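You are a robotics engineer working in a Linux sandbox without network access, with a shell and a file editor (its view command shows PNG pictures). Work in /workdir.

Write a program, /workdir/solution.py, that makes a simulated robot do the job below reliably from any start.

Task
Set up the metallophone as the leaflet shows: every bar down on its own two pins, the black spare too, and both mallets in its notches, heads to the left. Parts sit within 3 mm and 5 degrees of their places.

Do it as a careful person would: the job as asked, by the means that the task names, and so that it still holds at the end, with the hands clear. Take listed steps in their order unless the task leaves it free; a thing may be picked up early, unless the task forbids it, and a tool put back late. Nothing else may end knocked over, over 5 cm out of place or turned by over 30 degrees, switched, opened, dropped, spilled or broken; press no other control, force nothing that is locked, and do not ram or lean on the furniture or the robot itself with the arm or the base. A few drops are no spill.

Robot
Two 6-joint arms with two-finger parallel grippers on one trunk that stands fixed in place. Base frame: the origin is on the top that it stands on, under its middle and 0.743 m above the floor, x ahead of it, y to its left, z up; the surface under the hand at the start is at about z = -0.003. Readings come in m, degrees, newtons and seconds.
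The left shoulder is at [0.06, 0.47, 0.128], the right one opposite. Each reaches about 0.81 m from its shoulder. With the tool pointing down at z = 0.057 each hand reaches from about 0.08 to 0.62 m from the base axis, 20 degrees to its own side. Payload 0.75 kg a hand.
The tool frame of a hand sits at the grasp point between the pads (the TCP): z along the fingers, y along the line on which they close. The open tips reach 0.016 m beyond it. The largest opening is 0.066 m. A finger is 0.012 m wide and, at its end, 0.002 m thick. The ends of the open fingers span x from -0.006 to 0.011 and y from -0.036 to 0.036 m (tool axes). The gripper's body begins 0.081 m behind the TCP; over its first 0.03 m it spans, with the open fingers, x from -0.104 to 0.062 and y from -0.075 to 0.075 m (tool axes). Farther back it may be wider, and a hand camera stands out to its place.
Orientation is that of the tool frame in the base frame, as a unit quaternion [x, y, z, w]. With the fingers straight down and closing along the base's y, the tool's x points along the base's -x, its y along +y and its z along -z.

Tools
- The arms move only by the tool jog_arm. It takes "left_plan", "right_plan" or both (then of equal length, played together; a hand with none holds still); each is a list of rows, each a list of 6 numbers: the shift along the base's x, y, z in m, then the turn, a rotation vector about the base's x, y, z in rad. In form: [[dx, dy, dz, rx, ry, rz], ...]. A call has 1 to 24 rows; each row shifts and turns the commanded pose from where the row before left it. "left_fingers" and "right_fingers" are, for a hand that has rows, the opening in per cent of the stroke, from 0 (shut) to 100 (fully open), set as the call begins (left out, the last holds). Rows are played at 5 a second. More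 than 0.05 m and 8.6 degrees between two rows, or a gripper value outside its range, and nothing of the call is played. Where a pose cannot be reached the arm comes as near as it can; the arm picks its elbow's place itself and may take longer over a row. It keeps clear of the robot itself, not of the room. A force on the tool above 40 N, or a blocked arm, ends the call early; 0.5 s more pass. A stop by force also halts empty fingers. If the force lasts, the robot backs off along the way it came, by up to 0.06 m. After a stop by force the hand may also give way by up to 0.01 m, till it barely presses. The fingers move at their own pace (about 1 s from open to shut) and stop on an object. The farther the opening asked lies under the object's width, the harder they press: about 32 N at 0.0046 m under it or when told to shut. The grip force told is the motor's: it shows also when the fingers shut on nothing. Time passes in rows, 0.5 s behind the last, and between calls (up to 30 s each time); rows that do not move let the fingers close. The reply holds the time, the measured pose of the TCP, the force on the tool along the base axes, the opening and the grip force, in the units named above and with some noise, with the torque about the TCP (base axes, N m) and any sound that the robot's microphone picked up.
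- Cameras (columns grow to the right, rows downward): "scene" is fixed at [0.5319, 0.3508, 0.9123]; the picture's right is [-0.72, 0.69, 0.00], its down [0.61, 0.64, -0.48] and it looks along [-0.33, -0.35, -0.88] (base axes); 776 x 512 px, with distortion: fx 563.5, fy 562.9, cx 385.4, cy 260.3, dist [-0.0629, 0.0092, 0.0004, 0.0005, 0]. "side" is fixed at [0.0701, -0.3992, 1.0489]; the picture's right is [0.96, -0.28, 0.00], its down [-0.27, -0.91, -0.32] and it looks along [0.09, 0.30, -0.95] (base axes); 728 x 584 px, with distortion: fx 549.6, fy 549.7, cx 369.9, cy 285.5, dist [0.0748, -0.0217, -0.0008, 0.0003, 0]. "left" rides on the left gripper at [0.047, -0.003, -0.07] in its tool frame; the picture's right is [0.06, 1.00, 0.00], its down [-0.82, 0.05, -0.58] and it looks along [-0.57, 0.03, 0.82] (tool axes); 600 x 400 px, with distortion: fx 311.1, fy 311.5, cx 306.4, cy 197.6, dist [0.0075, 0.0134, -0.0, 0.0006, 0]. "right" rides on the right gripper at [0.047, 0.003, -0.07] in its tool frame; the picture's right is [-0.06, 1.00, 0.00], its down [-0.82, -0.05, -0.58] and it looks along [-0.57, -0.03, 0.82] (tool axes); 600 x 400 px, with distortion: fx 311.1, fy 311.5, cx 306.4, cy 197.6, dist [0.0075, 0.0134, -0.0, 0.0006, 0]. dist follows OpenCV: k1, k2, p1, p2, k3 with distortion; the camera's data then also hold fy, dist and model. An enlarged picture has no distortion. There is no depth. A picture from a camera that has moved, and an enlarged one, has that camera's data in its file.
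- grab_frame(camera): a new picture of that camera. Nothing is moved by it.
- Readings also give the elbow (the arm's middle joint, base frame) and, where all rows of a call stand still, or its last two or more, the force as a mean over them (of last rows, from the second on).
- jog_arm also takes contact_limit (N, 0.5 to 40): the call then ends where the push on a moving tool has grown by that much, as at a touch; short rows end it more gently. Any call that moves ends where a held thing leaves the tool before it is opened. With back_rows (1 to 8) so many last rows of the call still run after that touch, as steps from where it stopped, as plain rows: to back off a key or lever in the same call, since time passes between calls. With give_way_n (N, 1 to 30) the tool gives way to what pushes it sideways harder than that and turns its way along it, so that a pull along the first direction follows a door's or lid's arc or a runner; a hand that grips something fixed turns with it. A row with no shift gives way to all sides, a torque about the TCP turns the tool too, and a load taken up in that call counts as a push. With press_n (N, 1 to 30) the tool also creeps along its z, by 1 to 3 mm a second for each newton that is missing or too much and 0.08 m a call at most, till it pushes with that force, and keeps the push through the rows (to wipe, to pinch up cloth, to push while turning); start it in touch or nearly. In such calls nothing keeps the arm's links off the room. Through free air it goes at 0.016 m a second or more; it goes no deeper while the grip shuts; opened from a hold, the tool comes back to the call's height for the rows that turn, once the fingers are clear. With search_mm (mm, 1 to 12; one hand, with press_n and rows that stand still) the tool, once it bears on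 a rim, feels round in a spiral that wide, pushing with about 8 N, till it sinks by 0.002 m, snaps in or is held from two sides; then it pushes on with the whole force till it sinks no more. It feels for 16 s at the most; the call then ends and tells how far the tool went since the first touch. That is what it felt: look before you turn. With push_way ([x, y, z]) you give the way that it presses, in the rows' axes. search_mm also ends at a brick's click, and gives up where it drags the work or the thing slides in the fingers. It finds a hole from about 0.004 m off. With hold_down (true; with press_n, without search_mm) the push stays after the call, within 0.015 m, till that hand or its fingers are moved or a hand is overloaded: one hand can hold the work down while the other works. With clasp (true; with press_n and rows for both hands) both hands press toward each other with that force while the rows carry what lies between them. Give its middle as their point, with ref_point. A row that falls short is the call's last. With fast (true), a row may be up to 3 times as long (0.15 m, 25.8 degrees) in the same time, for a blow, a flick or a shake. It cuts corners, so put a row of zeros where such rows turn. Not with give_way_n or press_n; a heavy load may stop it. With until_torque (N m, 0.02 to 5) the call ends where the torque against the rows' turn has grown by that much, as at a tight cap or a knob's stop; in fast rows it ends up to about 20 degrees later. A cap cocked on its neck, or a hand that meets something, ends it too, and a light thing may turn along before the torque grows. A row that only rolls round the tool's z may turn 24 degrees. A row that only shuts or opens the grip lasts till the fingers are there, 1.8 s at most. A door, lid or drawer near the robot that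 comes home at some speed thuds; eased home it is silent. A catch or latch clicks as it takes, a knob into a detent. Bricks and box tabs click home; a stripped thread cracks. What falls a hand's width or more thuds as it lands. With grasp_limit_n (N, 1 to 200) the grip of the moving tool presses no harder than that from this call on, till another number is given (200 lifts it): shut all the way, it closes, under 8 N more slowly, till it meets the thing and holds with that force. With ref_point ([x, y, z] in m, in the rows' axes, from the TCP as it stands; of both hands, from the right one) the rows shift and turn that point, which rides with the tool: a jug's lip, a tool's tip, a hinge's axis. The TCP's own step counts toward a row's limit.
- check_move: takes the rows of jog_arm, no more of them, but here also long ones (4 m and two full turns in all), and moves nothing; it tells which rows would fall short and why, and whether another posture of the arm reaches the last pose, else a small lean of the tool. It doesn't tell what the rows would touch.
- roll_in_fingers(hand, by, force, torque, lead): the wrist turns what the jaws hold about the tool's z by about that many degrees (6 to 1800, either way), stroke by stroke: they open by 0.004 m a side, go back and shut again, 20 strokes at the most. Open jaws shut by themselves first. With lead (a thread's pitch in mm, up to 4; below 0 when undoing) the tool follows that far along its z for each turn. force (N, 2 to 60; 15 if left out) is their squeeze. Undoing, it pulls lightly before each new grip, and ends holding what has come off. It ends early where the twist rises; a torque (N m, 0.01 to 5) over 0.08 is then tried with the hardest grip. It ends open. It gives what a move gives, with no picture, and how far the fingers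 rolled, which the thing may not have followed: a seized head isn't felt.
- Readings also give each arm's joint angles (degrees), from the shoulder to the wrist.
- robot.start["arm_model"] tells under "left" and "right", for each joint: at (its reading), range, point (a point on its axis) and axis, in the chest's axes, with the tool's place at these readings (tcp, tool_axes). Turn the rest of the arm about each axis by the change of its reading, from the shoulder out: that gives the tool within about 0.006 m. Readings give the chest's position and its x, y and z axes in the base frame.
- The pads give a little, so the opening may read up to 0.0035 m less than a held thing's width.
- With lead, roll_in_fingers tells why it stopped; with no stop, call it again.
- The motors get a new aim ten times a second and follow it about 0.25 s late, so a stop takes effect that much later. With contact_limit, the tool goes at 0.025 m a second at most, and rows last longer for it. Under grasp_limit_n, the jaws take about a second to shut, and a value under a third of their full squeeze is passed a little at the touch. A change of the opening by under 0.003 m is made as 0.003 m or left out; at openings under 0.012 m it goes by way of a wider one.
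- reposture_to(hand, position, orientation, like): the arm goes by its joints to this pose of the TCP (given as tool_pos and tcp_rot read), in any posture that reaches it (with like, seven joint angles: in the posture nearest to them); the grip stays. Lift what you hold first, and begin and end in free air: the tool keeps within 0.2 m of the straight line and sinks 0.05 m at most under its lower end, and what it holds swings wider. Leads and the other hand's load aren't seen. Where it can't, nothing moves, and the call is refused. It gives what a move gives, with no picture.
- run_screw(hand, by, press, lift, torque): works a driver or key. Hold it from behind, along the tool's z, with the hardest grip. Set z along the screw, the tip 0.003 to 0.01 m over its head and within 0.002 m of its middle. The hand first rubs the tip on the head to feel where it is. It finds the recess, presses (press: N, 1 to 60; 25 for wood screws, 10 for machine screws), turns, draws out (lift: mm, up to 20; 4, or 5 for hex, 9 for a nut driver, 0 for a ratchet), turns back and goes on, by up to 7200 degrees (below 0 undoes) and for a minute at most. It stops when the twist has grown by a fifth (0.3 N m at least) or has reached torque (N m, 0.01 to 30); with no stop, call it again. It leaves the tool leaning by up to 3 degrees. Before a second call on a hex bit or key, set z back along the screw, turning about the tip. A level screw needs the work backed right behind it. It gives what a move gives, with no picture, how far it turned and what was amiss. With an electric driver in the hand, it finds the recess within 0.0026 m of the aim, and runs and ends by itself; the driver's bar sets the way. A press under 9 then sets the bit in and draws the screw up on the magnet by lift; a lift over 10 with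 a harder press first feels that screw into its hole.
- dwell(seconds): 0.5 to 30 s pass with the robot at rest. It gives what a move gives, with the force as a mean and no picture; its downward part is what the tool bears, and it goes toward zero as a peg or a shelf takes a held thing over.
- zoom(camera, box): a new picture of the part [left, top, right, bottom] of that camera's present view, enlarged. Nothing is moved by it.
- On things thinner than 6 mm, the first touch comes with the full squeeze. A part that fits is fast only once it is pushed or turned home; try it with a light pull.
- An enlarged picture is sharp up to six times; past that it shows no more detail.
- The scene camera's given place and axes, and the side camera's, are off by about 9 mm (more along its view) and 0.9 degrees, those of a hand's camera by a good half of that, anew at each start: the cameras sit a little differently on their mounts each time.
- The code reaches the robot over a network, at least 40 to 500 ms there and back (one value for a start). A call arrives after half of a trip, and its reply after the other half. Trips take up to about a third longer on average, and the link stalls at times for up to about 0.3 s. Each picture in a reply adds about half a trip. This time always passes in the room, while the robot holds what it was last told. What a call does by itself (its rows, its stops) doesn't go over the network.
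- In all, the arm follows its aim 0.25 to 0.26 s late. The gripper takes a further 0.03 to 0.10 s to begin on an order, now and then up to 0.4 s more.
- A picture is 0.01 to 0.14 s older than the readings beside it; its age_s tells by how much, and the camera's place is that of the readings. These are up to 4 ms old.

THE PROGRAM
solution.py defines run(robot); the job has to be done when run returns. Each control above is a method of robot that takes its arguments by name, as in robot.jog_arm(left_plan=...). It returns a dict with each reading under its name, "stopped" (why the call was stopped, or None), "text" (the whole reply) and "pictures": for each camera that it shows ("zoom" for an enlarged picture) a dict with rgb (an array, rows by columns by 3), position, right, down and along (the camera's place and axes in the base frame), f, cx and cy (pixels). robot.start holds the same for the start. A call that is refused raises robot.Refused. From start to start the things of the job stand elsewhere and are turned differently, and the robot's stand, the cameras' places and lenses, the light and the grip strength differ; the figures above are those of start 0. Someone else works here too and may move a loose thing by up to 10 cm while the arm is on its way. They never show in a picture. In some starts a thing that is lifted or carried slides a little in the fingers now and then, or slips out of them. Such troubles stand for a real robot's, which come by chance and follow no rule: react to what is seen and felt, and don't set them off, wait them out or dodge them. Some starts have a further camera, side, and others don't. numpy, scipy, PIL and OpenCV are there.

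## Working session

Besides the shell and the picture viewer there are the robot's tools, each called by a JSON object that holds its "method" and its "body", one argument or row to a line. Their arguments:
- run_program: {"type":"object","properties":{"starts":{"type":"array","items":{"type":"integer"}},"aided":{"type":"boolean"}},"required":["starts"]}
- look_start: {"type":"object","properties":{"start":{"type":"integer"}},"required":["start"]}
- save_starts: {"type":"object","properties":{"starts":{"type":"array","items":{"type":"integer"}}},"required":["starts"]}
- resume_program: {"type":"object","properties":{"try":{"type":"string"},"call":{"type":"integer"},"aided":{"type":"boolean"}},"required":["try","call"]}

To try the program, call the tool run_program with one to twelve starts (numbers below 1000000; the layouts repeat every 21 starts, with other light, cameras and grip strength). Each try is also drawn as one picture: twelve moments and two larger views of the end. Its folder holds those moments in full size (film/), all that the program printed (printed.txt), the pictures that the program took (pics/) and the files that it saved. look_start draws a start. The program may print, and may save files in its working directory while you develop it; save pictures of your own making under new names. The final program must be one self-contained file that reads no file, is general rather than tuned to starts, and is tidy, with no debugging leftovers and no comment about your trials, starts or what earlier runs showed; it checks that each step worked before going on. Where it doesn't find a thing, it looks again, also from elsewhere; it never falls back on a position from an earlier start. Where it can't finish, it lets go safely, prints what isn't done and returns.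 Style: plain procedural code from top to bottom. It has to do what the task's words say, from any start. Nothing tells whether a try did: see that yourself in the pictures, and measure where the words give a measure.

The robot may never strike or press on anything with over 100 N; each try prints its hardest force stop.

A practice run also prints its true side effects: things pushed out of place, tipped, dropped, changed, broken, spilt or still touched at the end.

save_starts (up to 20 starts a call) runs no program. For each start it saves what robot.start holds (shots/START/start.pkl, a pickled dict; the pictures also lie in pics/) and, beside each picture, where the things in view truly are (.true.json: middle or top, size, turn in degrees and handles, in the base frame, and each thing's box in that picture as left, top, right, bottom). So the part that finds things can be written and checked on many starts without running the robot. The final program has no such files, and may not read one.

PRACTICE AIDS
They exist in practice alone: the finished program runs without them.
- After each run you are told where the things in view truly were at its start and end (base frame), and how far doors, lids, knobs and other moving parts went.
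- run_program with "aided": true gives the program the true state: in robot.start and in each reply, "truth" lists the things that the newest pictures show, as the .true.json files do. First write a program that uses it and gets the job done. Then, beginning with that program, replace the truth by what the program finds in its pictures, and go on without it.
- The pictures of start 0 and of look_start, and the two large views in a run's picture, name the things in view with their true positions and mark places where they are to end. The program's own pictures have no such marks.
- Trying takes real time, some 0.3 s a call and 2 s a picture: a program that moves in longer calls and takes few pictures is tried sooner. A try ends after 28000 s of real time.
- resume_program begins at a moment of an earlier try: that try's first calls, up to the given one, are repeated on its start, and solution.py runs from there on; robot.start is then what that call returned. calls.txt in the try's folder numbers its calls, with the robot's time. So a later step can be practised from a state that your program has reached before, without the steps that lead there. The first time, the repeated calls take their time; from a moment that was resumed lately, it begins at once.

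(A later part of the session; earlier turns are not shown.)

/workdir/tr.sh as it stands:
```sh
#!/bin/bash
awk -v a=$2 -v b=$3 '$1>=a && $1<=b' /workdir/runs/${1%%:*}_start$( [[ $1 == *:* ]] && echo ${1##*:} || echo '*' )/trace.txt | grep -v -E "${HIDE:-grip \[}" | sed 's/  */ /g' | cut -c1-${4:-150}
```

{"method": "run_program", "body": {
  "starts": [103,104,106,107,108,110],
  "aided": true
}}

```text
start 103: the program ran to its end; ended at 1201 s after 560 calls; force stops 0; side effects: none; picture: runs/039_start103/film.png
truly, at the start (base frame, m): metallophone frame middle [0.228, -0.076, 0.021], turned -90.0 degrees; long red bar middle [0.18, 0.281, 0.01], turned -8.0 degrees; long orange bar middle [0.244, -0.457, 0.01], turned 24.0 degrees; long yellow bar middle [0.314, 0.263, 0.01], turned -8.0 degrees; long green bar middle [0.409, -0.384, 0.01], turned 24.0 degrees; long teal bar middle [0.091, 0.293, 0.01], turned -8.0 degrees; long blue bar middle [0.327, -0.421, 0.01], turned 24.0 degrees; long purple bar middle [0.358, 0.257, 0.01], turned -8.0 degrees; short red bar middle [0.368, -0.402, 0.01], turned 24.0 degrees; short orange bar middle [0.225, 0.275, 0.01], turned -8.0 degrees; short yellow bar middle [0.203, -0.476, 0.01], turned 24.0 degrees; short green bar middle [0.45, -0.366, 0.01], turned 24.0 degrees; short teal bar middle [0.135, 0.287, 0.01], turned -8.0 degrees; short blue bar middle [0.331, -0.521, -0.003], turned 13.0 degrees; spare black bar middle [0.269, 0.269, 0.01], turned -8.0 degrees; ball mallet middle [0.399, -0.111, 0.013], turned -83.0 degrees
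truly, at the end (base frame, m): metallophone frame middle [0.228, -0.075, 0.021], turned -90.0 degrees; long red bar middle [0.255, 0.087, 0.038], turned -90.0 degrees; long orange bar middle [0.255, 0.061, 0.038], turned -90.0 degrees; long yellow bar middle [0.255, 0.033, 0.038], turned -90.0 degrees; long green bar middle [0.255, 0.006, 0.038], turned -90.0 degrees; long teal bar middle [0.256, -0.021, 0.038], turned -91.0 degrees; long blue bar middle [0.255, -0.048, 0.038], turned -92.0 degrees; long purple bar middle [0.256, -0.074, 0.038], turned -90.0 degrees; short red bar middle [0.255, -0.103, 0.038], turned -90.0 degrees; short orange bar middle [0.255, -0.128, 0.038], turned -90.0 degrees; short yellow bar middle [0.255, -0.156, 0.038], turned -90.0 degrees; short green bar middle [0.254, -0.183, 0.038], turned -90.0 degrees; short teal bar middle [0.255, -0.21, 0.038], turned -90.0 degrees; short blue bar middle [0.254, -0.237, 0.038], turned -90.0 degrees; spare black bar middle [0.331, -0.187, 0.018], turned -180.0 degrees; ball mallet middle [0.154, -0.077, 0.02], turned -90.0 degrees
The metallophone is set up.
setbacks 1 calls 560 pics 174 robot time 1198 real 1248

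start 104: the program ran to its end; ended at 1381 s after 619 calls; force stops 0; side effects: none; picture: runs/039_start104/film.png
truly, at the start (base frame, m): metallophone frame middle [0.211, -0.027, 0.02], turned -75.0 degrees; long red bar middle [0.065, 0.263, 0.01], turned 27.0 degrees; long orange bar middle [0.315, -0.32, 0.01], turned 7.0 degrees; long yellow bar middle [0.185, 0.326, 0.01], turned 27.0 degrees; long green bar middle [0.494, -0.298, 0.01], turned 7.0 degrees; long teal bar middle [-0.014, 0.222, 0.01], turned 27.0 degrees; long blue bar middle [0.405, -0.309, 0.01], turned 7.0 degrees; long purple bar middle [0.225, 0.346, 0.01], turned 27.0 degrees; short red bar middle [0.449, -0.304, 0.01], turned 7.0 degrees; short orange bar middle [0.105, 0.284, 0.01], turned 27.0 degrees; short yellow bar middle [0.271, -0.325, 0.01], turned 7.0 degrees; short green bar middle [0.539, -0.293, 0.01], turned 7.0 degrees; short teal bar middle [0.025, 0.243, 0.01], turned 27.0 degrees; short blue bar middle [0.36, -0.314, 0.01], turned 7.0 degrees; spare black bar middle [0.145, 0.305, 0.01], turned 27.0 degrees; ball mallet middle [0.352, 0.112, 0.013], turned -75.0 degrees
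truly, at the end (base frame, m): metallophone frame middle [0.211, -0.026, 0.02], turned -75.0 degrees; long red bar middle [0.195, 0.138, 0.038], turned -75.0 degrees; long orange bar middle [0.201, 0.112, 0.038], turned -75.0 degrees; long yellow bar middle [0.208, 0.086, 0.038], turned -75.0 degrees; long green bar middle [0.216, 0.059, 0.038], turned -74.0 degrees; long teal bar middle [0.222, 0.033, 0.038], turned -74.0 degrees; long blue bar middle [0.231, 0.007, 0.038], turned -74.0 degrees; long purple bar middle [0.237, -0.019, 0.038], turned -76.0 degrees; short red bar middle [0.244, -0.044, 0.038], turned -75.0 degrees; short orange bar middle [0.252, -0.07, 0.038], turned -75.0 degrees; short yellow bar middle [0.257, -0.097, 0.038], turned -75.0 degrees; short green bar middle [0.266, -0.123, 0.038], turned -75.0 degrees; short teal bar middle [0.272, -0.149, 0.038], turned -75.0 degrees; short blue bar middle [0.28, -0.175, 0.038], turned -74.0 degrees; spare black bar middle [0.342, -0.108, 0.018], turned -165.0 degrees; ball mallet middle [0.142, -0.046, 0.02], turned -75.0 degrees
The metallophone is set up.
setbacks 5 calls 619 pics 197 robot time 1378 real 1346

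start 106: the program ran to its end; ended at 1501 s after 633 calls; force stops 0; side effects: none; picture: runs/039_start106/film.png
truly, at the start (base frame, m): metallophone frame middle [0.272, -0.002, 0.021], turned 102.0 degrees; long red bar middle [0.311, 0.362, 0.011], turned 11.0 degrees; long orange bar middle [0.239, -0.378, 0.011], turned 15.0 degrees; long yellow bar middle [0.443, 0.389, 0.011], turned 11.0 degrees; long green bar middle [0.412, -0.331, 0.011], turned 15.0 degrees; long teal bar middle [0.222, 0.345, 0.011], turned 11.0 degrees; long blue bar middle [0.326, -0.355, 0.011], turned 15.0 degrees; long purple bar middle [0.487, 0.397, 0.011], turned 11.0 degrees; short red bar middle [0.369, -0.343, 0.011], turned 15.0 degrees; short orange bar middle [0.355, 0.371, 0.011], turned 11.0 degrees; short yellow bar middle [0.195, -0.39, 0.011], turned 15.0 degrees; short green bar middle [0.456, -0.319, 0.011], turned 15.0 degrees; short teal bar middle [0.266, 0.354, 0.011], turned 11.0 degrees; short blue bar middle [0.291, -0.425, 0.006], turned -157.0 degrees; spare black bar middle [0.399, 0.38, 0.011], turned 11.0 degrees; ball mallet middle [0.44, -0.062, 0.013], turned -81.0 degrees
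truly, at the end (base frame, m): metallophone frame middle [0.272, -0.002, 0.021], turned 102.0 degrees; long red bar middle [0.279, -0.166, 0.039], turned 101.0 degrees; long orange bar middle [0.273, -0.139, 0.039], turned 101.0 degrees; long yellow bar middle [0.267, -0.114, 0.039], turned 102.0 degrees; long green bar middle [0.263, -0.087, 0.039], turned 102.0 degrees; long teal bar middle [0.256, -0.061, 0.039], turned 102.0 degrees; long blue bar middle [0.251, -0.035, 0.039], turned 102.0 degrees; long purple bar middle [0.245, -0.008, 0.039], turned 102.0 degrees; short red bar middle [0.24, 0.018, 0.039], turned 102.0 degrees; short orange bar middle [0.234, 0.045, 0.039], turned 102.0 degrees; short yellow bar middle [0.228, 0.071, 0.039], turned 102.0 degrees; short green bar middle [0.223, 0.098, 0.039], turned 102.0 degrees; short teal bar middle [0.217, 0.124, 0.039], turned 102.0 degrees; short blue bar middle [0.212, 0.151, 0.039], turned 102.0 degrees; spare black bar middle [0.147, 0.087, 0.019], turned 11.0 degrees; ball mallet middle [0.342, 0.015, 0.02], turned 102.0 degrees
The metallophone is set up.
setbacks 1 calls 633 pics 200 robot time 1498 real 1467

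start 107: the program ran to its end; ended at 1495 s after 669 calls; force stops 0; side effects: none; picture: runs/039_start107/film.png
truly, at the start (base frame, m): metallophone frame middle [0.282, 0.036, 0.025], turned -77.0 degrees; long red bar middle [0.392, 0.374, 0.014], turned 5.0 degrees; long orange bar middle [0.182, -0.278, 0.014], turned -22.0 degrees; long yellow bar middle [0.526, 0.386, 0.014], turned 5.0 degrees; long green bar middle [0.349, -0.345, 0.014], turned -22.0 degrees; long teal bar middle [0.302, 0.366, 0.014], turned 5.0 degrees; long blue bar middle [0.266, -0.311, 0.014], turned -22.0 degrees; long purple bar middle [0.571, 0.39, 0.014], turned 5.0 degrees; short red bar middle [0.308, -0.328, 0.014], turned -22.0 degrees; short orange bar middle [0.437, 0.378, 0.014], turned 5.0 degrees; short yellow bar middle [0.14, -0.262, 0.014], turned -22.0 degrees; short green bar middle [0.391, -0.361, 0.014], turned -22.0 degrees; short teal bar middle [0.347, 0.37, 0.014], turned 5.0 degrees; short blue bar middle [0.258, -0.253, 0.011], turned 165.0 degrees; spare black bar middle [0.481, 0.382, 0.014], turned 5.0 degrees; ball mallet middle [0.481, 0.08, 0.017], turned -88.0 degrees
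truly, at the end (base frame, m): metallophone frame middle [0.282, 0.036, 0.025], turned -77.0 degrees; long red bar middle [0.271, 0.2, 0.042], turned -77.0 degrees; long orange bar middle [0.278, 0.174, 0.042], turned -77.0 degrees; long yellow bar middle [0.284, 0.147, 0.042], turned -76.0 degrees; long green bar middle [0.291, 0.122, 0.042], turned -77.0 degrees; long teal bar middle [0.295, 0.094, 0.042], turned -77.0 degrees; long blue bar middle [0.301, 0.069, 0.042], turned -77.0 degrees; long purple bar middle [0.309, 0.043, 0.042], turned -77.0 degrees; short red bar middle [0.314, 0.016, 0.042], turned -78.0 degrees; short orange bar middle [0.321, -0.01, 0.042], turned -77.0 degrees; short yellow bar middle [0.327, -0.036, 0.042], turned -77.0 degrees; short green bar middle [0.332, -0.063, 0.042], turned -77.0 degrees; short teal bar middle [0.339, -0.089, 0.042], turned -77.0 degrees; short blue bar middle [0.346, -0.116, 0.042], turned -77.0 degrees; spare black bar middle [0.409, -0.05, 0.022], turned -167.0 degrees; ball mallet middle [0.181, 0.011, 0.024], turned -77.0 degrees
The metallophone is set up.
setbacks 6 calls 669 pics 219 robot time 1491 real 1497

start 108: the program ran to its end; ended at 1812 s after 890 calls; force stops 0; side effects: none; picture: runs/039_start108/film.png
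truly, at the start (base frame, m): metallophone frame middle [0.244, 0.012, 0.02], turned 91.0 degrees; long red bar middle [0.415, 0.34, 0.01], turned 12.0 degrees; long orange bar middle [0.273, -0.321, 0.01], turned 3.0 degrees; long yellow bar middle [0.547, 0.369, 0.01], turned 12.0 degrees; long green bar middle [0.453, -0.313, 0.01], turned 3.0 degrees; long teal bar middle [0.327, 0.321, 0.01], turned 12.0 degrees; long blue bar middle [0.363, -0.317, 0.01], turned 3.0 degrees; long purple bar middle [0.591, 0.379, 0.01], turned 12.0 degrees; short red bar middle [0.408, -0.315, 0.01], turned 3.0 degrees; short orange bar middle [0.459, 0.35, 0.01], turned 12.0 degrees; short yellow bar middle [0.228, -0.323, 0.01], turned 3.0 degrees; short green bar middle [0.498, -0.311, 0.01], turned 3.0 degrees; short teal bar middle [0.371, 0.33, 0.01], turned 12.0 degrees; short blue bar middle [0.345, -0.406, -0.003], turned 17.0 degrees; spare black bar middle [0.503, 0.359, 0.01], turned 12.0 degrees; ball mallet middle [0.482, 0.081, 0.013], turned -93.0 degrees
truly, at the end (base frame, m): metallophone frame middle [0.243, 0.012, 0.02], turned 91.0 degrees; long red bar middle [0.218, -0.151, 0.038], turned 91.0 degrees; long orange bar middle [0.219, -0.125, 0.038], turned 91.0 degrees; long yellow bar middle [0.218, -0.098, 0.038], turned 91.0 degrees; long green bar middle [0.217, -0.071, 0.038], turned 91.0 degrees; long teal bar middle [0.216, -0.043, 0.038], turned 91.0 degrees; long blue bar middle [0.216, -0.017, 0.038], turned 91.0 degrees; long purple bar middle [0.215, 0.011, 0.038], turned 91.0 degrees; short red bar middle [0.216, 0.038, 0.038], turned 91.0 degrees; short orange bar middle [0.215, 0.065, 0.038], turned 90.0 degrees; short yellow bar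 middle [0.214, 0.092, 0.038], turned 91.0 degrees; short green bar middle [0.214, 0.118, 0.038], turned 91.0 degrees; short teal bar middle [0.214, 0.145, 0.038], turned 91.0 degrees; short blue bar middle [0.215, 0.174, 0.038], turned 91.0 degrees; spare black bar middle [0.137, 0.123, 0.018], turned 0.0 degrees; ball mallet middle [0.316, 0.015, 0.02], turned 91.0 degrees
The metallophone is set up.
setbacks 6 calls 890 pics 300 robot time 1806 real 1842

start 110: the program ran to its end; ended at 1441 s after 638 calls; force stops 0; side effects: none; picture: runs/039_start110/film.png
truly, at the start (base frame, m): metallophone frame middle [0.249, -0.121, 0.023], turned -106.0 degrees; long red bar middle [0.274, 0.247, 0.012], turned -23.0 degrees; long orange bar middle [0.325, -0.436, 0.012], turned -17.0 degrees; long yellow bar middle [0.398, 0.194, 0.012], turned -23.0 degrees; long green bar middle [0.497, -0.489, 0.012], turned -17.0 degrees; long teal bar middle [0.191, 0.282, 0.012], turned -23.0 degrees; long blue bar middle [0.411, -0.462, 0.012], turned -17.0 degrees; long purple bar middle [0.44, 0.177, 0.012], turned -23.0 degrees; short red bar middle [0.454, -0.475, 0.012], turned -17.0 degrees; short orange bar middle [0.315, 0.23, 0.012], turned -23.0 degrees; short yellow bar middle [0.282, -0.422, 0.012], turned -17.0 degrees; short green bar middle [0.54, -0.502, 0.012], turned -17.0 degrees; short teal bar middle [0.232, 0.265, 0.012], turned -23.0 degrees; short blue bar middle [0.368, -0.449, 0.012], turned -17.0 degrees; spare black bar middle [0.357, 0.212, 0.012], turned -23.0 degrees; ball mallet middle [0.45, -0.121, 0.015], turned -92.0 degrees
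truly, at the end (base frame, m): metallophone frame middle [0.249, -0.121, 0.023], turned -106.0 degrees; long red bar middle [0.321, 0.027, 0.04], turned -107.0 degrees; long orange bar middle [0.314, 0.001, 0.04], turned -106.0 degrees; long yellow bar middle [0.305, -0.025, 0.04], turned -107.0 degrees; long green bar middle [0.299, -0.051, 0.04], turned -106.0 degrees; long teal bar middle [0.29, -0.076, 0.04], turned -106.0 degrees; long blue bar middle [0.282, -0.102, 0.04], turned -106.0 degrees; long purple bar middle [0.275, -0.128, 0.04], turned -106.0 degrees; short red bar middle [0.267, -0.155, 0.04], turned -107.0 degrees; short orange bar middle [0.26, -0.18, 0.04], turned -106.0 degrees; short yellow bar middle [0.253, -0.206, 0.04], turned -106.0 degrees; short green bar middle [0.244, -0.232, 0.04], turned -106.0 degrees; short teal bar middle [0.237, -0.258, 0.04], turned -106.0 degrees; short blue bar middle [0.228, -0.284, 0.04], turned -106.0 degrees; spare black bar middle [0.317, -0.257, 0.02], turned 164.0 degrees; ball mallet middle [0.149, -0.092, 0.022], turned -106.0 degrees
The metallophone is set up.
setbacks 2 calls 638 pics 204 robot time 1438 real 1465
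```

```bash
cd /workdir && for s in 103 104 106 107 108 110; do echo == $s; grep -E "SETBACK|DROP |gauged|!!" runs/039_start$s/trace.txt | grep -v "the DROP" | tr -s ' ' | cut -c1-120; done
```

```text
== 103
 465 1012.4 DROP first mallet [291.6 -78.1 147.1]
 469 1018.0 SETBACK the first mallet is not where it was seen
 477 1040.4 gauged [294.3 -8.9 59. ] yaw -174.7 tilt -2.8
 514 1109.5 DROP second mallet [281.3 -72.8 155.9]
 522 1126.1 gauged [262.7 13.4 59.2] yaw -173.6 tilt 0.2
 528 1141.1 gauged [262.6 15.2 58.4] yaw -174.0 tilt 1.5
== 104
 410 931.1 DROP first mallet [376.5 147.1 112.3]
 422 958.0 gauged [317.1 216.2 22.8] yaw -164.0 tilt -1.9
 428 968.9 gauged [318.7 214.9 21.7] yaw -164.5 tilt -0.4
 438 988.3 DROP first mallet [304.2 32.7 114.8]
 442 994.6 SETBACK the first mallet is not where it was seen
 456 1033.2 gauged [307. 197.5 18.9] yaw -170.8 tilt -3.3
 470 1058.5 DROP first mallet [302.4 35.3 123.4]
 474 1064.4 SETBACK the first mallet is not where it was seen
 489 1101.6 gauged [301.7 183.9 18.8] yaw -164.7 tilt -3.6
 531 1186.1 DROP second mallet [384.9 63.4 117.2]
 535 1197.3 SETBACK the second mallet is not where it was seen
 546 1222.5 gauged [353.7 228.2 21.6] yaw -162.8 tilt 0.8
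 555 1238.8 DROP second mallet [387.5 84.6 117.8]
 559 1244.8 SETBACK the second mallet is not where it was seen
 568 1267.4 gauged [348.6 217. 30.9] yaw -146.3 tilt -7.6
 578 1286.8 DROP second mallet [253.9 58.5 117.2]
 585 1303.9 SETBACK the second mallet is not where it was seen
 593 1328.3 gauged [212.7 101.1 58.7] yaw -168.0 tilt -2.6
== 106
 297 735.6 !! stopped in row 8 (left hand): the held thing left the tool; the commanded pose is now the measured one []
 297 735.6 SETBACK the left arm was stopped: stopped in row 8 (left hand): the held thing left the tool; the commanded p
 459 1122.9 DROP first mallet [360.5 -26.5 150.4]
 467 1141.3 gauged [348.6 70.9 17.7] yaw -171.6 tilt 8.4
 477 1164.2 DROP first mallet [328.7 -16.9 155.4]
 485 1182.4 gauged [340.7 74.3 22.5] yaw -172.5 tilt 2.5
 495 1205.8 DROP first mallet [335.1 -18.8 137. ]
 503 1222.9 gauged [332.4 57. 19.8] yaw -171.9 tilt 9.9
 542 1315.7 DROP second mallet [464.1 -29.7 115.7]
 550 1329.9 gauged [480.2 72.7 8.8] yaw -175.2 tilt 1.7
 556 1340.4 gauged [480.2 72.8 6.5] yaw -176.2 tilt 2.9
 566 1360.9 DROP second mallet [467.8 -32.3 119. ]
 574 1375.2 gauged [476.7 70.3 29.2] yaw -177.4 tilt 0.8
 580 1386.5 gauged [476.6 67.2 29.2] yaw -175.1 tilt -3.3
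 590 1407.6 DROP second mallet [478.8 -36.3 119.8]
 598 1422.1 gauged [480.6 61.2 13.8] yaw -172.6 tilt 2.6
 604 1432.6 gauged [482.7 67. 8.1] yaw -174.0 tilt 3.8
== 107
 434 971.4 DROP first mallet [358. 85.5 147.5]
 440 987.2 SETBACK the first mallet is not where it was seen
 448 1011.7 gauged [364.6 162.6 59.1] yaw 177.9 tilt -2.4
 503 1134.4 SETBACK the first mallet does not go into its seat
 505 1139.4 DROP first mallet [215.1 73.7 123.7]
 525 1189.8 SETBACK the first mallet is not where it was seen
 534 1214.6 gauged [156. 122.6 29.7] yaw -157.0 tilt 0.8
 570 1290.4 DROP second mallet [437.2 90.6 120.1]
 574 1296.4 SETBACK the second mallet is not where it was seen
 579 1314.2 SETBACK the second mallet is not where it was seen
 588 1340.5 gauged [443. 169.2 21.3] yaw 178.7 tilt -5.6
 600 1363.3 DROP second mallet [439.8 78.6 124.3]
 608 1376.1 gauged [444.7 179.4 13.9] yaw 177.4 tilt -1.7
 616 1392.8 !! stopped in row 8 (left hand): the held thing left the tool; the commanded pose is now the measured one []
 616 1392.8 SETBACK the left arm was stopped: stopped in row 8 (left hand): the held thing left the tool; the commanded 
 623 1404.6 gauged [445. 178.9 13. ] yaw 176.7 tilt 0.4
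 633 1424.0 DROP second mallet [432. 77.1 121.9]
 643 1439.7 gauged [451.1 176. 3.5] yaw 178.0 tilt 0.6
== 108
 77 167.2 SETBACK the frame is not where it was
 94 201.8 SETBACK the frame is not where it was
 567 1213.7 DROP first mallet [481.4 119.4 114.7]
 575 1225.1 gauged [396.7 206.5 16.7] yaw -170.6 tilt -2.0
 585 1241.5 DROP first mallet [405.5 106. 114.9]
 589 1246.7 SETBACK the first mallet is not where it was seen
 616 1304.9 gauged [479.9 210.6 7.6] yaw 173.8 tilt -0.7
 626 1323.0 DROP first mallet [439.8 102.8 118.6]
 634 1335.8 gauged [451.5 187.8 15.6] yaw 172.5 tilt -2.5
 640 1345.5 gauged [449.3 182.3 19.4] yaw 172.5 tilt -3.7
 681 1427.6 DROP second mallet [519.5 111.2 114.2]
 691 1441.1 gauged [548.6 216.7 11.8] yaw 174.3 tilt 0.9
 697 1449.5 gauged [540.4 213.3 19.9] yaw 174.9 tilt 0.8
 711 1470.4 DROP second mallet [494.6 99.4 117.2]
 721 1484.5 gauged [523.9 205.9 19.4] yaw 172.9 tilt 5.1
 727 1493.1 gauged [521.9 199.1 29.5] yaw 174.7 tilt 0.8
 737 1510.2 DROP second mallet [440.8 81.2 128.4]
 747 1525.1 gauged [465.7 177.9 5.6] yaw 173.1 tilt -1.3
 753 1533.8 gauged [456.3 163.3 22.8] yaw 171.4 tilt 0.7
 763 1550.5 SETBACK the fingers did not get hold of the second mallet
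 770 1561.2 gauged [475. 168.1 15.9] yaw 171.1 tilt 2.8
 780 1577.4 SETBACK the fingers did not get hold of the second mallet
 789 1590.3 gauged [476.7 177.6 5.2] yaw 169.9 tilt 0.7
 811 1639.6 SETBACK the frame is not where it was
== 110
 230 534.6 !! stopped in row 4 (left hand): the held thing left the tool; the commanded pose is now the measured one []
 230 534.6 SETBACK the left arm was stopped: stopped in row 4 (left hand): the held thing left the tool; the commanded p
 367 842.9 !! stopped in row 1 (right hand): the held thing left the tool; the commanded pose is now the measured one []
 367 842.9 SETBACK the right arm was stopped: stopped in row 1 (right hand): the held thing left the tool; the commanded
 485 1115.9 DROP first mallet [ 423.5 -101.8 120.3]
 496 1138.3 gauged [466.4 -6.2 29.2] yaw 159.7 tilt 10.2
 502 1151.8 gauged [483.7 -9.8 22. ] yaw 178.4 tilt -0.8
 512 1171.3 DROP first mallet [ 369.1 -119.4 140.3]
 522 1192.0 gauged [407.7 -19.4 15. ] yaw 73.5 tilt 3.5
 529 1206.9 gauged [413.6 -16. 12.5] yaw 171.5 tilt -2.2
 539 1227.7 DROP first mallet [282.9 -98.3 151. ]
 547 1243.8 gauged [269.7 -6.9 58.7] yaw 167.7 tilt -1.3
 553 1258.7 gauged [268.6 -9.3 60.2] yaw 168.1 tilt -2.3
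```

```bash
cd /workdir && HIDE="spot|worth|seat\?|frame sup|misfit| (red|orange|yellow|green|teal|blue|purple|black) sup" ./tr.sh 039:108 739 797 130 | grep -v "travel\|gauge_slope\|inspect" | head -100; python3 vw.py 039:108 3 0.8 p749 p751 p753 p757 p761 p778
```

```text
 739 1512.7 SETBACK the DROP
 739 1512.7 advance ======== second mallet
 739 1512.7 plan left cost 0.8 way 1 place 104 open 27 lean 0 seat
 741 1515.4 fit#561 ball sup 0.87 n 36 off 0.8 [ 0.2 -0.1 -3.8] [ 1.8 -0. -0.3] 1.0 0.7
 741 1515.4 fit#562 ball sup 0.86 n 36 off 1.5 [-5.2 -6.6 -8.1] [ 0.3 0. -1.1] 1.0 0.6
 741 1515.4 fit#563 ball sup 0.36 n 14 off 4.7 [-40.9 -7.4 10.2] [ -6.2 -0.1 -15.5] 0.5 0.1
 741 1515.4 fit#564 ball sup 0.84 n 33 off 0.8 [ 0.7 2.7 -1.8] [ 1.8 0. -0.4] 0.9 0.8
 741 1515.4 fit#565 ball sup 0.84 n 33 off 0.8 [ 0.7 2.7 -1.8] [ 1.8 0. -0.4] 0.9 0.8
 741 1515.4 fit#566 ball sup 0.64 n 27 off 1.3 [-2.2 -0.1 -5.4] [ 1.7 -0. -1.3] 0.6 0.7
 741 1515.4 fit#567 ball sup 0.56 n 25 off 2.1 [-6.2 -3.2 -7.5] [-0.4 0. -2.2] 0.6 0.5
 741 1515.4 at [467.5 171.2 8.2] yaw 171.4 tilt 1.8 roll -0 
 747 1525.1 fit#568 ball sup 0.86 n 39 off 2.7 [ 1.3 1.5 -3.7] [1. 0. 1.1] 0.9 0.7
 747 1525.1 gauged [465.7 177.9 5.6] yaw 173.1 tilt -1.3
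 747 1525.1 plan left cost 1.1 way 1 place 104 open 27 lean 12 seat
 749 1527.8 fit#569 ball sup 0.85 n 41 off 1.5 [1.3 8.4 2.5] [3.7 0. 0.6] 1.0 0.7
 749 1527.8 fit#570 ball sup 0.84 n 40 off 0.6 [-1.1 0.3 -2.7] [ 2.5 -0. -0.7] 1.0 0.6
 749 1527.8 fit#571 ball sup 0.94 n 44 off 0.5 [0.8 1.8 5.7] [-4.7 0. 0.8] 1.0 0.8
 749 1527.8 at [464.7 176. 11.3] yaw 173.9 tilt -6.0 roll -0 
 753 1533.8 fit#572 ball sup 0.72 n 33 off 1.6 [ 1.5 -0.2 -1.9] [0.7 0. 0.4] 0.7 0.8
 753 1533.8 gauged [456.3 163.3 22.8] yaw 171.4 tilt 0.7
 753 1533.8 plan left cost 1.1 way 1 place 104 open 27 lean 12 seat
 753 1533.8 grasp
 756 1540.9 down l [439. 63.6 55.2] left [-0.4 -1.5 -1. ] [-0.1 -0.2 0.1] w 26.7
 757 1540.9 fit#573 ball sup 0.58 n 39 off 2.5 [-2.7 -1.1 -4.6] [ 2.3 -0. 1. ] 0.6 0.6
 757 1540.9 fit#574 ball sup 0.89 n 46 off 1.9 [ -3.5 -10.3 -10.1] [1.4 0. 1.3] 1.0 0.8
 757 1540.9 tip [ 5.1 116.6 21.8] True
 758 1544.9 down l [446.3 73.6 47.5] left [-0.6 1.1 0.6] [0.4 0. 0.2] w 26.7
 759 1544.9 fit#575 ball sup 0.92 n 62 off 0.7 [ 0.6 -0.9 -0.5] [-0. 0. 0.7] 1.0 0.8
 759 1544.9 tip [ 0.2 104. 16.9] True
 760 1547.3 go l [446.9 73.6 26.2] left [ 0.3 -0.3 0. ] [ 0.2 -0.1 -0.4] w 26.7
 761 1547.3 fit#576 ball sup 0.89 n 67 off 0.3 [-0.5 0.3 0.2] [-0.2 -0. -0. ] 1.0 0.7
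 761 1547.3 tip [ -0.9 104.4 -5.2] True
 763 1550.5 SETBACK the fingers did not get hold of the second mallet
 763 1550.5 advance ======== second mallet
 763 1550.5 plan left cost 1.9 way 1 place 126 open 12 lean 12 seat
 764 1553.2 go l [446.6 73.6 103.6] left [-1.9 -1. 0.5] [-0.1 0.6 -0.1] w 27.0
 766 1555.2 fit#577 ball sup 0.86 n 41 off 0.8 [ 0.4 4.2 -0.7] [ 3.5 -0. 0. ] 1.0 0.7
 766 1555.2 fit#578 ball sup 0.88 n 42 off 0.7 [-0.9 -2.4 -5.4] [ 2.8 -0. -0.6] 1.0 0.7
 766 1555.2 at [475. 168.1 15.9] yaw 171.1 tilt 2.8 roll -0 
 770 1561.2 fit#579 ball sup 0.53 n 26 off 1.5 [ 1.3 -0.4 -1.2] [-0.2 -0. 0. ] 0.5 0.6
 770 1561.2 gauged [475. 168.1 15.9] yaw 171.1 tilt 2.8
 770 1561.2 plan left cost 1.9 way 1 place 126 open 12 lean 12 seat
 770 1561.2 grasp
 773 1568.5 down l [454. 48. 52.9] left [0.7 1. 0.4] [-0.1 -0.5 0. ] w 11.6
 774 1568.5 fit#580 ball sup 0.85 n 43 off 1.1 [ 2.1 -1. -1.5] [0.6 0. 0.2] 1.0 0.7
 774 1568.5 tip [ -3.3 126.4 15.9] True
 775 1572.4 down l [452.6 49.6 52.7] left [-0.8 -0.2 -0.2] [ 0.1 0.1 -0.2] w 11.6
 776 1572.4 fit#581 ball sup 0.84 n 43 off 0.8 [-0.1 -1.3 -0.7] [-0.4 0. -0.5] 1.0 0.7
 776 1572.4 tip [ -1.1 127.7 16.7] True
 777 1574.8 go l [451.7 49.7 30.5] left [ 0.9 -1.1 0.3] [-0.1 0.3 0.1] w 11.6
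 778 1574.8 fit#582 ball sup 0.86 n 55 off 0.5 [-0.4 -1.3 -0.6] [-0.2 -0. -0.1] 1.0 0.7
 778 1574.8 tip [ -1.7 128.3 -4.2] True
 780 1577.4 SETBACK the fingers did not get hold of the second mallet
 780 1577.4 advance ======== second mallet
 780 1577.4 plan left cost 1.4 way 1 place 82 open 27 lean 0 seat
 781 1580.0 go l [452.8 49.2 103.5] left [-1.1 -0.3 2. ] [-0. 0. -0.3] w 11.9
 783 1582.0 fit#583 ball sup 0.95 n 44 off 0.7 [ 0.4 0.4 -2.7] [ 1.1 -0. 0.7] 1.0 0.9
 783 1582.0 at [475.6 171.3 10.3] yaw 171.0 tilt 1.1 roll -0 
 789 1590.3 fit#584 ball sup 0.81 n 37 off 1.7 [ 0.6 1.5 -3.2] [0.7 0. 0.4] 0.9 0.6
 789 1590.3 gauged [476.7 177.6 5.2] yaw 169.9 tilt 0.7
 789 1590.3 plan left cost 1.4 way 1 place 82 open 27 lean 0 seat
 789 1590.3 grasp
 792 1597.7 down l [462.8 99.7 37.6] left [-2.4 0.7 1.3] [0.1 0.1 0. ] w 26.7
 793 1597.7 fit#585 ball sup 0.89 n 64 off 3.1 [5. 5. 4.6] [-1.2 0. 1.8] 0.9 1.0
 793 1597.7 tip [ 0.3 76.7 13.6] True
 794 1600.5 go l [459.4 94.8 19.8] left [2.1 0.1 0.5] [ 0. -0.2 0.2] w 26.7
 795 1600.5 fit#586 ball sup 0.99 n 77 off 1.1 [-0.9 1.8 1.7] [-1.3 -0. -0.2] 1.0 1.0
 795 1600.5 tip [-1.3 80.1 -4.7] True
 797 1604.5 go l [462. 94.9 41.3] left [-1.4 1.6 -1.7] [ 0.6 0.3 -0.1] w 5.1
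(300, 300)
```

View /workdir/m0.png

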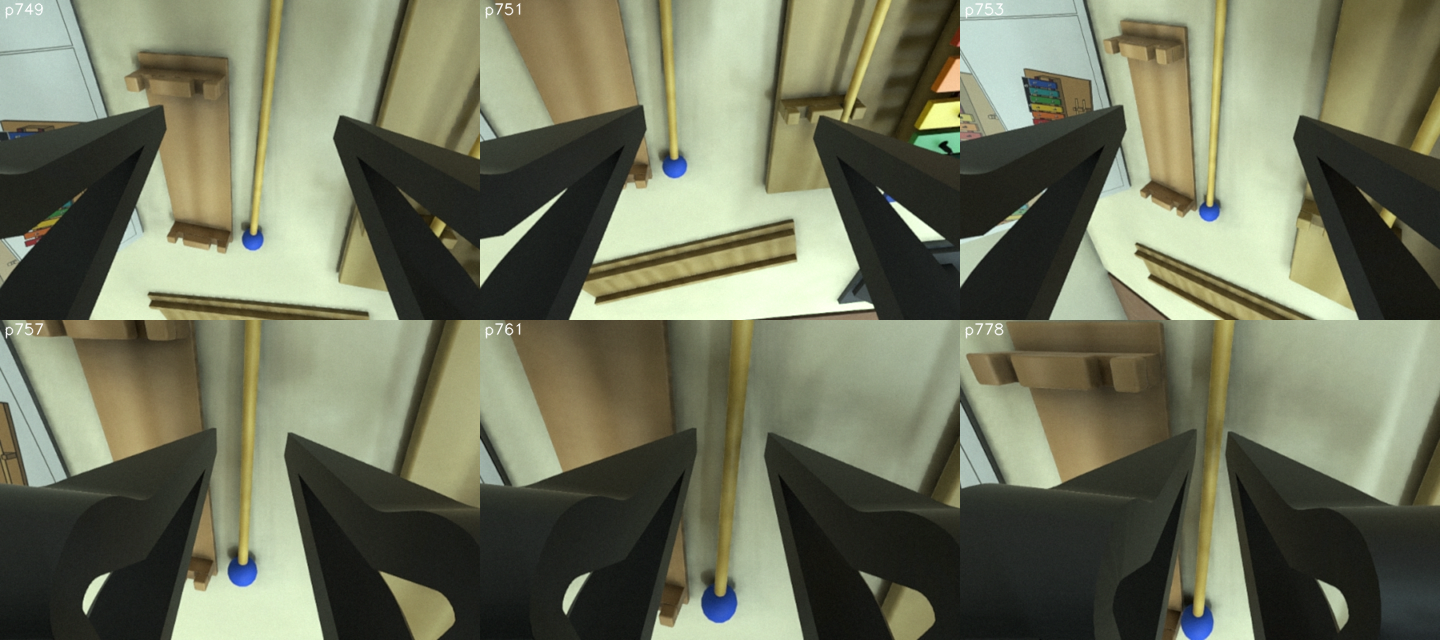

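```bash
cd /workdir && HIDE="spot|worth|seat\?|misfit" ./tr.sh 039:108 68 78 130 | head -40; HIDE="spot|worth|seat\?|misfit" ./tr.sh 039:108 88 95 130 | head -30;  HIDE="spot|worth|seat\?|misfit" ./tr.sh 039:108 807 811 130 | head -20; python3 vw.py 039:108 3 0.8 p77 p94 p811
```

```text
 68 153.0 fit#62 red sup 0.99 n 204 off 0.7 [ 0.1 -1.6 -2. ] [-0.2 -0.1 -0.1] 1.0 1.0 0.9
 68 153.0 tip [ 2. 18. 14.7] True
 69 155.8 go r [329.4 34.5 22.3] left [0.2 1.4 3.1] [ 0.1 -0.5 0.1] w 40.0
 70 155.8 fit#63 red sup 1.00 n 244 off 0.3 [-0. -0.8 -0.6] [-0.1 -0. -0.1] 1.0 1.0 1.0
 70 155.8 tip [ 0.8 16.7 -1. ] True
 71 158.3 go r [329.9 35.1 21.7] left [-0.1 0.7 3.4] [0.4 0.2 0.3] w 40.0
 72 158.3 fit#64 red sup 0.98 n 239 off 0.2 [ 0. 0.2 -0.2] [-0.1 -0.1 0.1] 1.0 1.0 0.9
 72 158.3 tip [ 0.8 16.4 -1.2] True
 74 162.3 go r [331.8 34.5 46. ] left [-1.4 -3.1 -8.8] [-0.9 0.8 0.1] w 18.9
 75 163.9 go r [330.4 31.4 108. ] left [ 1. 0.4 -1.6] [ 0.2 -0.2 -0.4] w 18.9
 75 163.9 deliver
 76 167.2 travel r [ 209.9 -134.8 107.3] left [-3.9 3.3 5.7] [ 0.2 -0.6 0.4] w 18.9
 77 167.2 fit#65 red sup 0.94 n 215 off 0.7 [0.1 0.3 0.4] [-0.2 0. 0.4] 1.0 1.0 0.7
 77 167.2 grip [ 0. 16. -1.3] w 18.9
 77 167.2 fit#66 frame sup 0.00 n 0 off 0.0 [0. 0. 0.] [0. 0. 0.] 
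 77 167.2 fit#67 frame sup 0.25 n 5 off 0.8 [ 2.4 7. -4.3] [ 0.8 -0.2 0.5] 
 77 167.2 fit#68 frame sup 0.43 n 48 off 3.5 [-6.9 -6.5 -2.1] [-0.3 0.4 -0.8] 
 77 167.2 fit#69 frame sup 0.00 n 0 off 0.0 [0. 0. 0.] [0. 0. 0.] 
 77 167.2 SETBACK the frame is not where it was
 77 167.2 advance ======== long red bar
 77 167.2 locate_frame
 78 170.7 travel r [ 328. -437.2 220. ] left [-5.3 0.8 -0.1] [ 0.2 0.3 -0. ] w 18.9
 88 190.7 fit#83 frame sup 0.96 n 114 off 0.6 [-2.5 4.9 3.3] [ 0.4 -0.1 0.4] 
 88 190.7 fit#84 frame sup 0.74 n 87 off 1.4 [-0.4 1.3 2.2] [-0.1 -0.1 -0. ] 
 88 190.7 fit#85 frame sup 0.75 n 82 off 1.2 [ 0.3 -1.4 -1.9] [ 0. -0. -0.] 
 89 193.6 travel r [289.4 -25.8 160. ] left [1.2 0.1 1.5] [ 0.6 0.1 -0.2] w 18.9
 90 193.6 fit#86 frame sup 0.98 n 141 off 1.4 [ 2.9 -4. 0.6] [-0. -0. 0.1] 
 90 193.6 fit#87 frame sup 0.59 n 94 off 3.4 [-2.1 -1.1 6.4] [ 0.4 -0.1 0.5] 
 90 193.6 fit#88 frame sup 0.68 n 93 off 3.6 [ 2.3 0.5 -6. ] [-0.6 -0.3 -0.8] 
 91 196.5 travel r [241.7 -4.3 130. ] left [-3. 0.4 1.4] [0.3 0.1 0.6] w 18.9
 92 196.5 fit#89 frame sup 0.99 n 190 off 0.9 [ 2.3 1.8 -0.7] [ 0.1 0.1 -0. ] 
 92 196.5 fit#90 frame sup 0.59 n 111 off 3.1 [-1.8 0.2 6.2] [-0. -0. 0.] 
 92 196.5 fit#91 frame sup 0.60 n 110 off 3.2 [ 1.9 -0. -6.6] [ 0.1 -0. 0. ] 
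 92 196.5 mount [-7.8 -0.8 3.9] offset [-0. 4.5 -8.5 -2.3 5.1 0.5]
 92 196.5 deliver
 93 201.8 travel r [ 209.5 -134.9 107.3] left [0.5 1.5 1.5] [0.4 0. 0.5] w 18.9
 94 201.8 fit#92 red sup 0.94 n 215 off 0.4 [-0.1 -0.3 -0.1] [ 0.2 0. -0.2] 1.0 1.0 0.8
 94 201.8 grip [ 0. 16.3 -1.3] w 18.9
 94 201.8 fit#93 frame sup 0.00 n 0 off 0.0 [0. 0. 0.] [0. 0. 0.] 
 94 201.8 fit#94 frame sup 0.13 n 6 off 0.5 [ 1.1 -4.4 -0.1] [-0.1 -0.1 0.1] 
 94 201.8 fit#95 frame sup 0.71 n 53 off 5.3 [ 9.9 -5.3 7.8] [-0.3 -1. -0.4] 
 94 201.8 fit#96 frame sup 0.07 n 2 off 2.6 [-0.8 -6.5 1.5] [-0.4 -0. -0.3] 
 94 201.8 SETBACK the frame is not where it was
 94 201.8 advance ======== long red bar
 94 201.8 put_back
 95 205.8 travel r [332.5 31.2 105.7] left [-0.4 -2. -5.7] [-0.2 0.5 0.2] w 18.9
 807 1630.8 fit#598 ball sup 0.98 n 52 off 0.1 [0. 0. 0.1] [-0.1 -0. 0. ] 1.0 0.9
 807 1630.8 grip [ 0. 79.6 -4.5] w 5.4
 807 1630.8 fit#599 frame sup 0.65 n 15 off 1.0 [ 0.9 -0.1 0.3] [ 0. -0.3 0. ] 
 807 1630.8 fit#600 frame sup 0.67 n 15 off 0.5 [0.7 0. 2.3] [ 1.1 -0.4 0. ] 
 808 1635.2 down l [355.4 -6.2 50.3] left [-0.8 1.6 -5.3] [-0.1 0.3 -0. ] w 5.4
 809 1635.2 fit#601 ball sup 0.98 n 52 off 0.0 [0. 0. 0.] [-0. -0. -0.] 1.0 0.9
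 809 1635.2 grip [-0. 79.6 -4.6] w 5.4
 809 1635.2 fit#602 frame sup 0.70 n 14 off 0.2 [0. 0.1 0.2] [ 0. -0. 0.] 
 809 1635.2 fit#603 frame sup 0.72 n 15 off 0.6 [-0.7 -0.2 1.2] [ 1.3 0.2 -0.1] 
 810 1639.6 down l [355.4 -6.2 50.3] left [ 0.7 -1.1 5.5] [-0.4 -0.3 0. ] w 5.4
 811 1639.6 fit#604 ball sup 0.97 n 51 off 0.2 [-0.1 -0.2 -0.2] [ 0.2 0. -0. ] 1.0 0.9
 811 1639.6 grip [ 0. 79.7 -4.6] w 5.4
 811 1639.6 fit#605 frame sup 0.45 n 5 off 0.4 [0.3 0. 0.2] [ 0. -0. 0.1] 
 811 1639.6 fit#606 frame sup 0.56 n 7 off 0.4 [ 0.9 -1.1 2.3] [ 0.1 -0.2 -0.6] 
 811 1639.6 SETBACK the frame is not where it was
 811 1639.6 advance ======== second mallet
 811 1639.6 locate_frame
(300, 300)
```

View /workdir/m0.png

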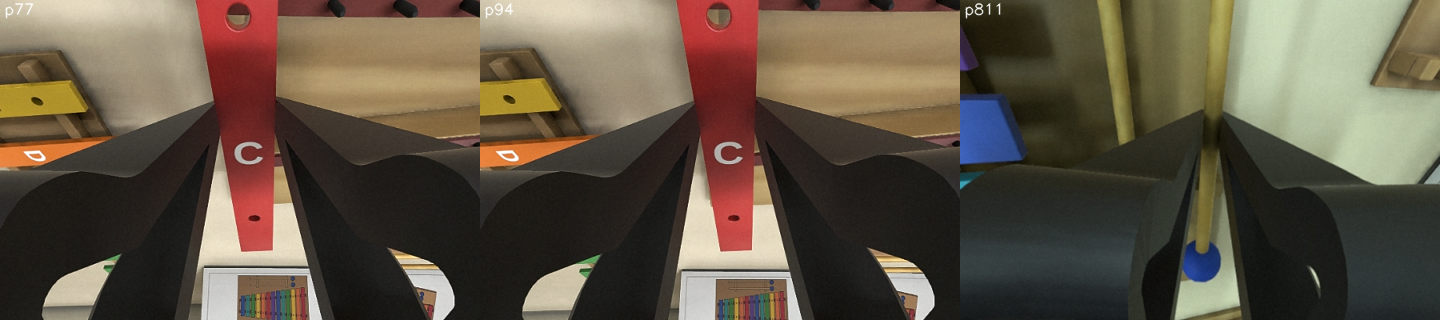

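```bash
cd /workdir && HIDE="spot|worth|seat\?|red sup" ./tr.sh 039:108 100 128 130 | grep -v " go r\|tip " | head -50; grep -n "mount\|fingers sup" runs/039_start108/trace.txt | tr -s ' ' | cut -c1-150; grep " plan " runs/039_start108/trace.txt | head -8; python3 vw.py 039:108 3 0.8 93 94 95
```

```text
 100 217.8 locate_frame
 101 221.6 travel r [ 328. -437.2 220. ] left [-0.2 -1.5 -0.6] [ 0. -0. -0.1] w 65.9
 102 221.6 fit#97 frame sup 0.88 n 232 off 1.5 [ 2.3 1.3 -2.4] [-0.9 -1.6 -0. ] 
 102 221.6 fit#98 frame sup 0.45 n 123 off 1.5 [ 6.8 -1. -1.4] [-0.7 1.5 0. ] 
 102 221.6 fit#99 frame sup 0.36 n 95 off 0.8 [-2.3 1.6 0.6] [ 0. -0.5 0.4] 
 102 221.6 fit#100 frame sup 0.39 n 106 off 1.1 [ 7. -1.2 0.3] [-0. 0.7 0.3] 
 102 221.6 calibrate
 103 227.4 travel l [205.6 137.2 200. ] left [ 0.5 -2. 2.7] [-0.5 0. -0.1] w 65.9
 104 227.4 fit#101 frame sup 0.92 n 432 off 0.5 [-0.5 4. -2.4] [-0.1 -0.1 -0.1] 
 104 227.4 fit#102 frame sup 0.59 n 283 off 2.0 [-1.5 -2.3 -1.9] [ 0.2 0.3 -0.1] 
 104 227.4 fit#103 frame sup 0.71 n 315 off 5.6 [ -6.1 -1.5 -10.2] [0.1 0.2 0. ] 
 105 230.5 travel l [254.4 128.2 160. ] left [ 2.8 -0.5 1.1] [-0.4 -0.3 -0. ] w 65.9
 106 230.5 fit#104 frame sup 0.96 n 356 off 0.8 [ 2.2 -0.8 1.5] [0. 0.1 0.1] 
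 106 230.5 fit#105 frame sup 0.64 n 258 off 4.0 [5.4 0.3 4.3] [ 0.9 -1. 0.3] 
 106 230.5 fit#106 frame sup 0.73 n 259 off 5.1 [-5.2 -0. -9.3] [-0.5 0.2 -0. ] 
 107 233.5 travel l [229.6 82.2 130. ] left [-1. 0.1 0.2] [-0.2 -0.2 0.2] w 65.9
 108 233.5 fit#107 frame sup 0.96 n 359 off 1.3 [-1.9 -3.8 0.5] [ 0.1 -0. 0.1] 
 108 233.5 fit#108 frame sup 0.61 n 260 off 2.2 [ 0.1 -0.9 0.8] [ 0.9 -0. 0.1] 
 108 233.5 fit#109 frame sup 0.72 n 261 off 4.3 [-5.6 -1. -7. ] [ 0.1 0.6 -0.2] 
 108 233.5 mount [-1.2 -1.3 -1. ] offset [-2.5 -2.6 2. 0.7 0.8 -3.9]
 108 233.5 calibrate
 109 237.9 travel l [328. 437. 220.] left [-4.1 -0.6 -2.1] [-0.1 -0. -0.2] w 65.9
 110 241.8 travel r [210.1 -84.6 200. ] left [ 1.7 -2.4 -0.4] [-0. 0.2 -0.8] w 65.9
 111 241.8 fit#110 frame sup 0.94 n 472 off 0.7 [ 1.8 -1.6 6.9] [-0. 0. 0.1] 
 111 241.8 fit#111 frame sup 0.65 n 312 off 4.0 [-1.3 1.1 8.6] [-0.2 -0.4 -0.1] 
 111 241.8 fit#112 frame sup 0.65 n 326 off 4.3 [ 2.8 -1.1 -8.6] [ 0.3 -0. -0. ] 
 112 244.9 travel r [263.4 -75.7 160. ] left [ 0.8 0.2 -0.1] [ 0.3 -0.4 0.4] w 65.9
 113 244.9 fit#113 frame sup 0.98 n 348 off 1.0 [-0.5 -2.1 -2.7] [ 0. -0. -0.] 
 113 244.9 fit#114 frame sup 0.77 n 264 off 2.3 [ 0.2 -1.1 0.8] [ 0.9 -0.1 0. ] 
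 113 244.9 fit#115 frame sup 0.71 n 257 off 4.1 [ 4. 0.6 -6.6] [-0.5 -0.6 0.1] 
 114 248.0 travel r [231.9 -28.7 130. ] left [-0.6 3.5 1.7] [ 0.3 -0. 0.2] w 65.9
 115 248.0 fit#116 frame sup 0.93 n 461 off 1.0 [-0.3 2.7 -2.4] [0. 0. 0.] 
 115 248.0 fit#117 frame sup 0.60 n 291 off 3.4 [-1.4 0.5 7.1] [-0. -0.2 -0.1] 
 115 248.0 fit#118 frame sup 0.58 n 288 off 3.6 [ 2.8 -0.3 -7. ] [-0. 0.1 -0. ] 
 115 248.0 mount [-7.8 -0.8 3.9] offset [ 0.1 4.2 -7.7 -2.3 4.6 0.6]
 115 248.0 search
 116 252.4 travel r [ 328. -437.2 220. ] left [-0.7 3.7 3.7] [-0. -0.6 -0.1] w 65.9
 117 252.4 fit#119 frame sup 0.80 n 208 off 1.8 [ -2.3 4.9 -15.5] [-0.1 -0.2 0.4] 
 117 252.4 plan right cost 4.1 way 1 place 30 open 25 lean 0 seat
 117 252.4 inspect
 118 258.6 travel r [317.5 16.1 104. ] left [-3.7 -2.2 -1.3] [-0. 0.1 -0.7] w 65.9
 119 258.6 fit#120 frame sup 0.97 n 134 off 2.8 [-6.7 1.2 -5.2] [-0.3 0.1 -0. ] 
 119 258.6 fit#121 frame sup 0.82 n 114 off 1.5 [ 0.7 -1.2 -1.6] [ 0.4 -0.2 -0. ] 
 119 258.6 fit#122 frame sup 0.81 n 111 off 1.8 [-0.3 1.1 0.8] [-0.7 -0.1 0.1] 
 119 258.6 misfit 239.05 [-27.5 -27.5]
 119 258.6 at [340.3 45.4 12.8] yaw 140.0 tilt 0.2 roll -0 
 119 258.6 plan right cost 3.5 way 1 place 30 open 25 lean 0 seat
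 119 258.6 grasp
 121 265.8 down r [322.7 24.4 43.5] left [1.1 1.7 2.5] [ 0.4 -0. 0. ] w 25.1
13: 5 13.0 fit#4 fingers sup 1.00 n 121 off 0.8 [1.2 1.3 1. ] [ 0. -0.2 0.1] 
18: 7 16.4 fit#8 fingers sup 0.92 n 112 off 0.9 [1.2 1.3 1. ] [ 0. -0.2 0.1] 
23: 9 19.5 fit#12 fingers sup 0.94 n 115 off 0.9 [1.1 1.4 1.1] [ 0.1 -0.2 0.2] 
27: 9 19.5 mount [-1.2 -1.3 -1. ] offset [-2.5 -2.5 1.9 0.7 0.8 -3.7]
31: 12 27.9 fit#16 fingers sup 0.98 n 131 off 2.0 [ 7.8 0.8 -3.9] [ 0. -0.2 -0.2] 
36: 14 31.1 fit#20 fingers sup 0.91 n 122 off 2.0 [ 7.8 0.8 -3.9] [ 0. -0.2 -0.2] 
41: 16 34.2 fit#24 fingers sup 0.97 n 130 off 2.0 [ 7.9 0.8 -3.9] [ 0. -0.2 -0.3] 
45: 16 34.2 mount [-7.8 -0.8 3.9] offset [-0.1 4.1 -7.6 -2.3 4.6 0.3]
205: 85 182.2 mount [-1.2 -1.3 -1. ] offset [-2.5 -2.5 1.9 0.7 0.8 -3.8]
220: 92 196.5 mount [-7.8 -0.8 3.9] offset [-0. 4.5 -8.5 -2.3 5.1 0.5]
257: 108 233.5 mount [-1.2 -1.3 -1. ] offset [-2.5 -2.6 2. 0.7 0.8 -3.9]
272: 115 248.0 mount [-7.8 -0.8 3.9] offset [ 0.1 4.2 -7.7 -2.3 4.6 0.6]
2015: 820 1659.2 mount [-1.2 -1.3 -1. ] offset [-2.1 -2.7 2.6 0.8 0.4 -3.3]
2030: 827 1674.6 mount [-7.8 -0.8 3.9] offset [ 0. 4.1 -7.6 -2.2 4.6 0.4]
2146: 857 1739.8 mount [-1.2 -1.3 -1. ] offset [-2.4 -2.6 1.9 0.7 0.9 -3.6]
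2161: 864 1755.2 mount [-7.8 -0.8 3.9] offset [ 0.1 4. -7.5 -2.3 4.6 0.6]
  16   34.2   plan left cost 1.3 way 1 place 12 open 40 lean 0 seat
  19   43.4   plan left cost 0.9 way 1 place 12 open 28 lean 0 seat
  43   86.9   plan left cost 6.8 way 1 place 18 open 40 lean 0 RELAY
  45   98.3   plan left cost 6.8 way 1 place 18 open 40 lean 0 RELAY
  62  137.9   plan right cost 2.5 way 1 place 18 open 40 lean 10 seat
  65  146.3   plan right cost 1.9 way 1 place 18 open 40 lean 10 seat
 117  252.4   plan right cost 4.1 way 1 place 30 open 25 lean 0 seat
 119  258.6   plan right cost 3.5 way 1 place 30 open 25 lean 0 seat
(300, 300)
```

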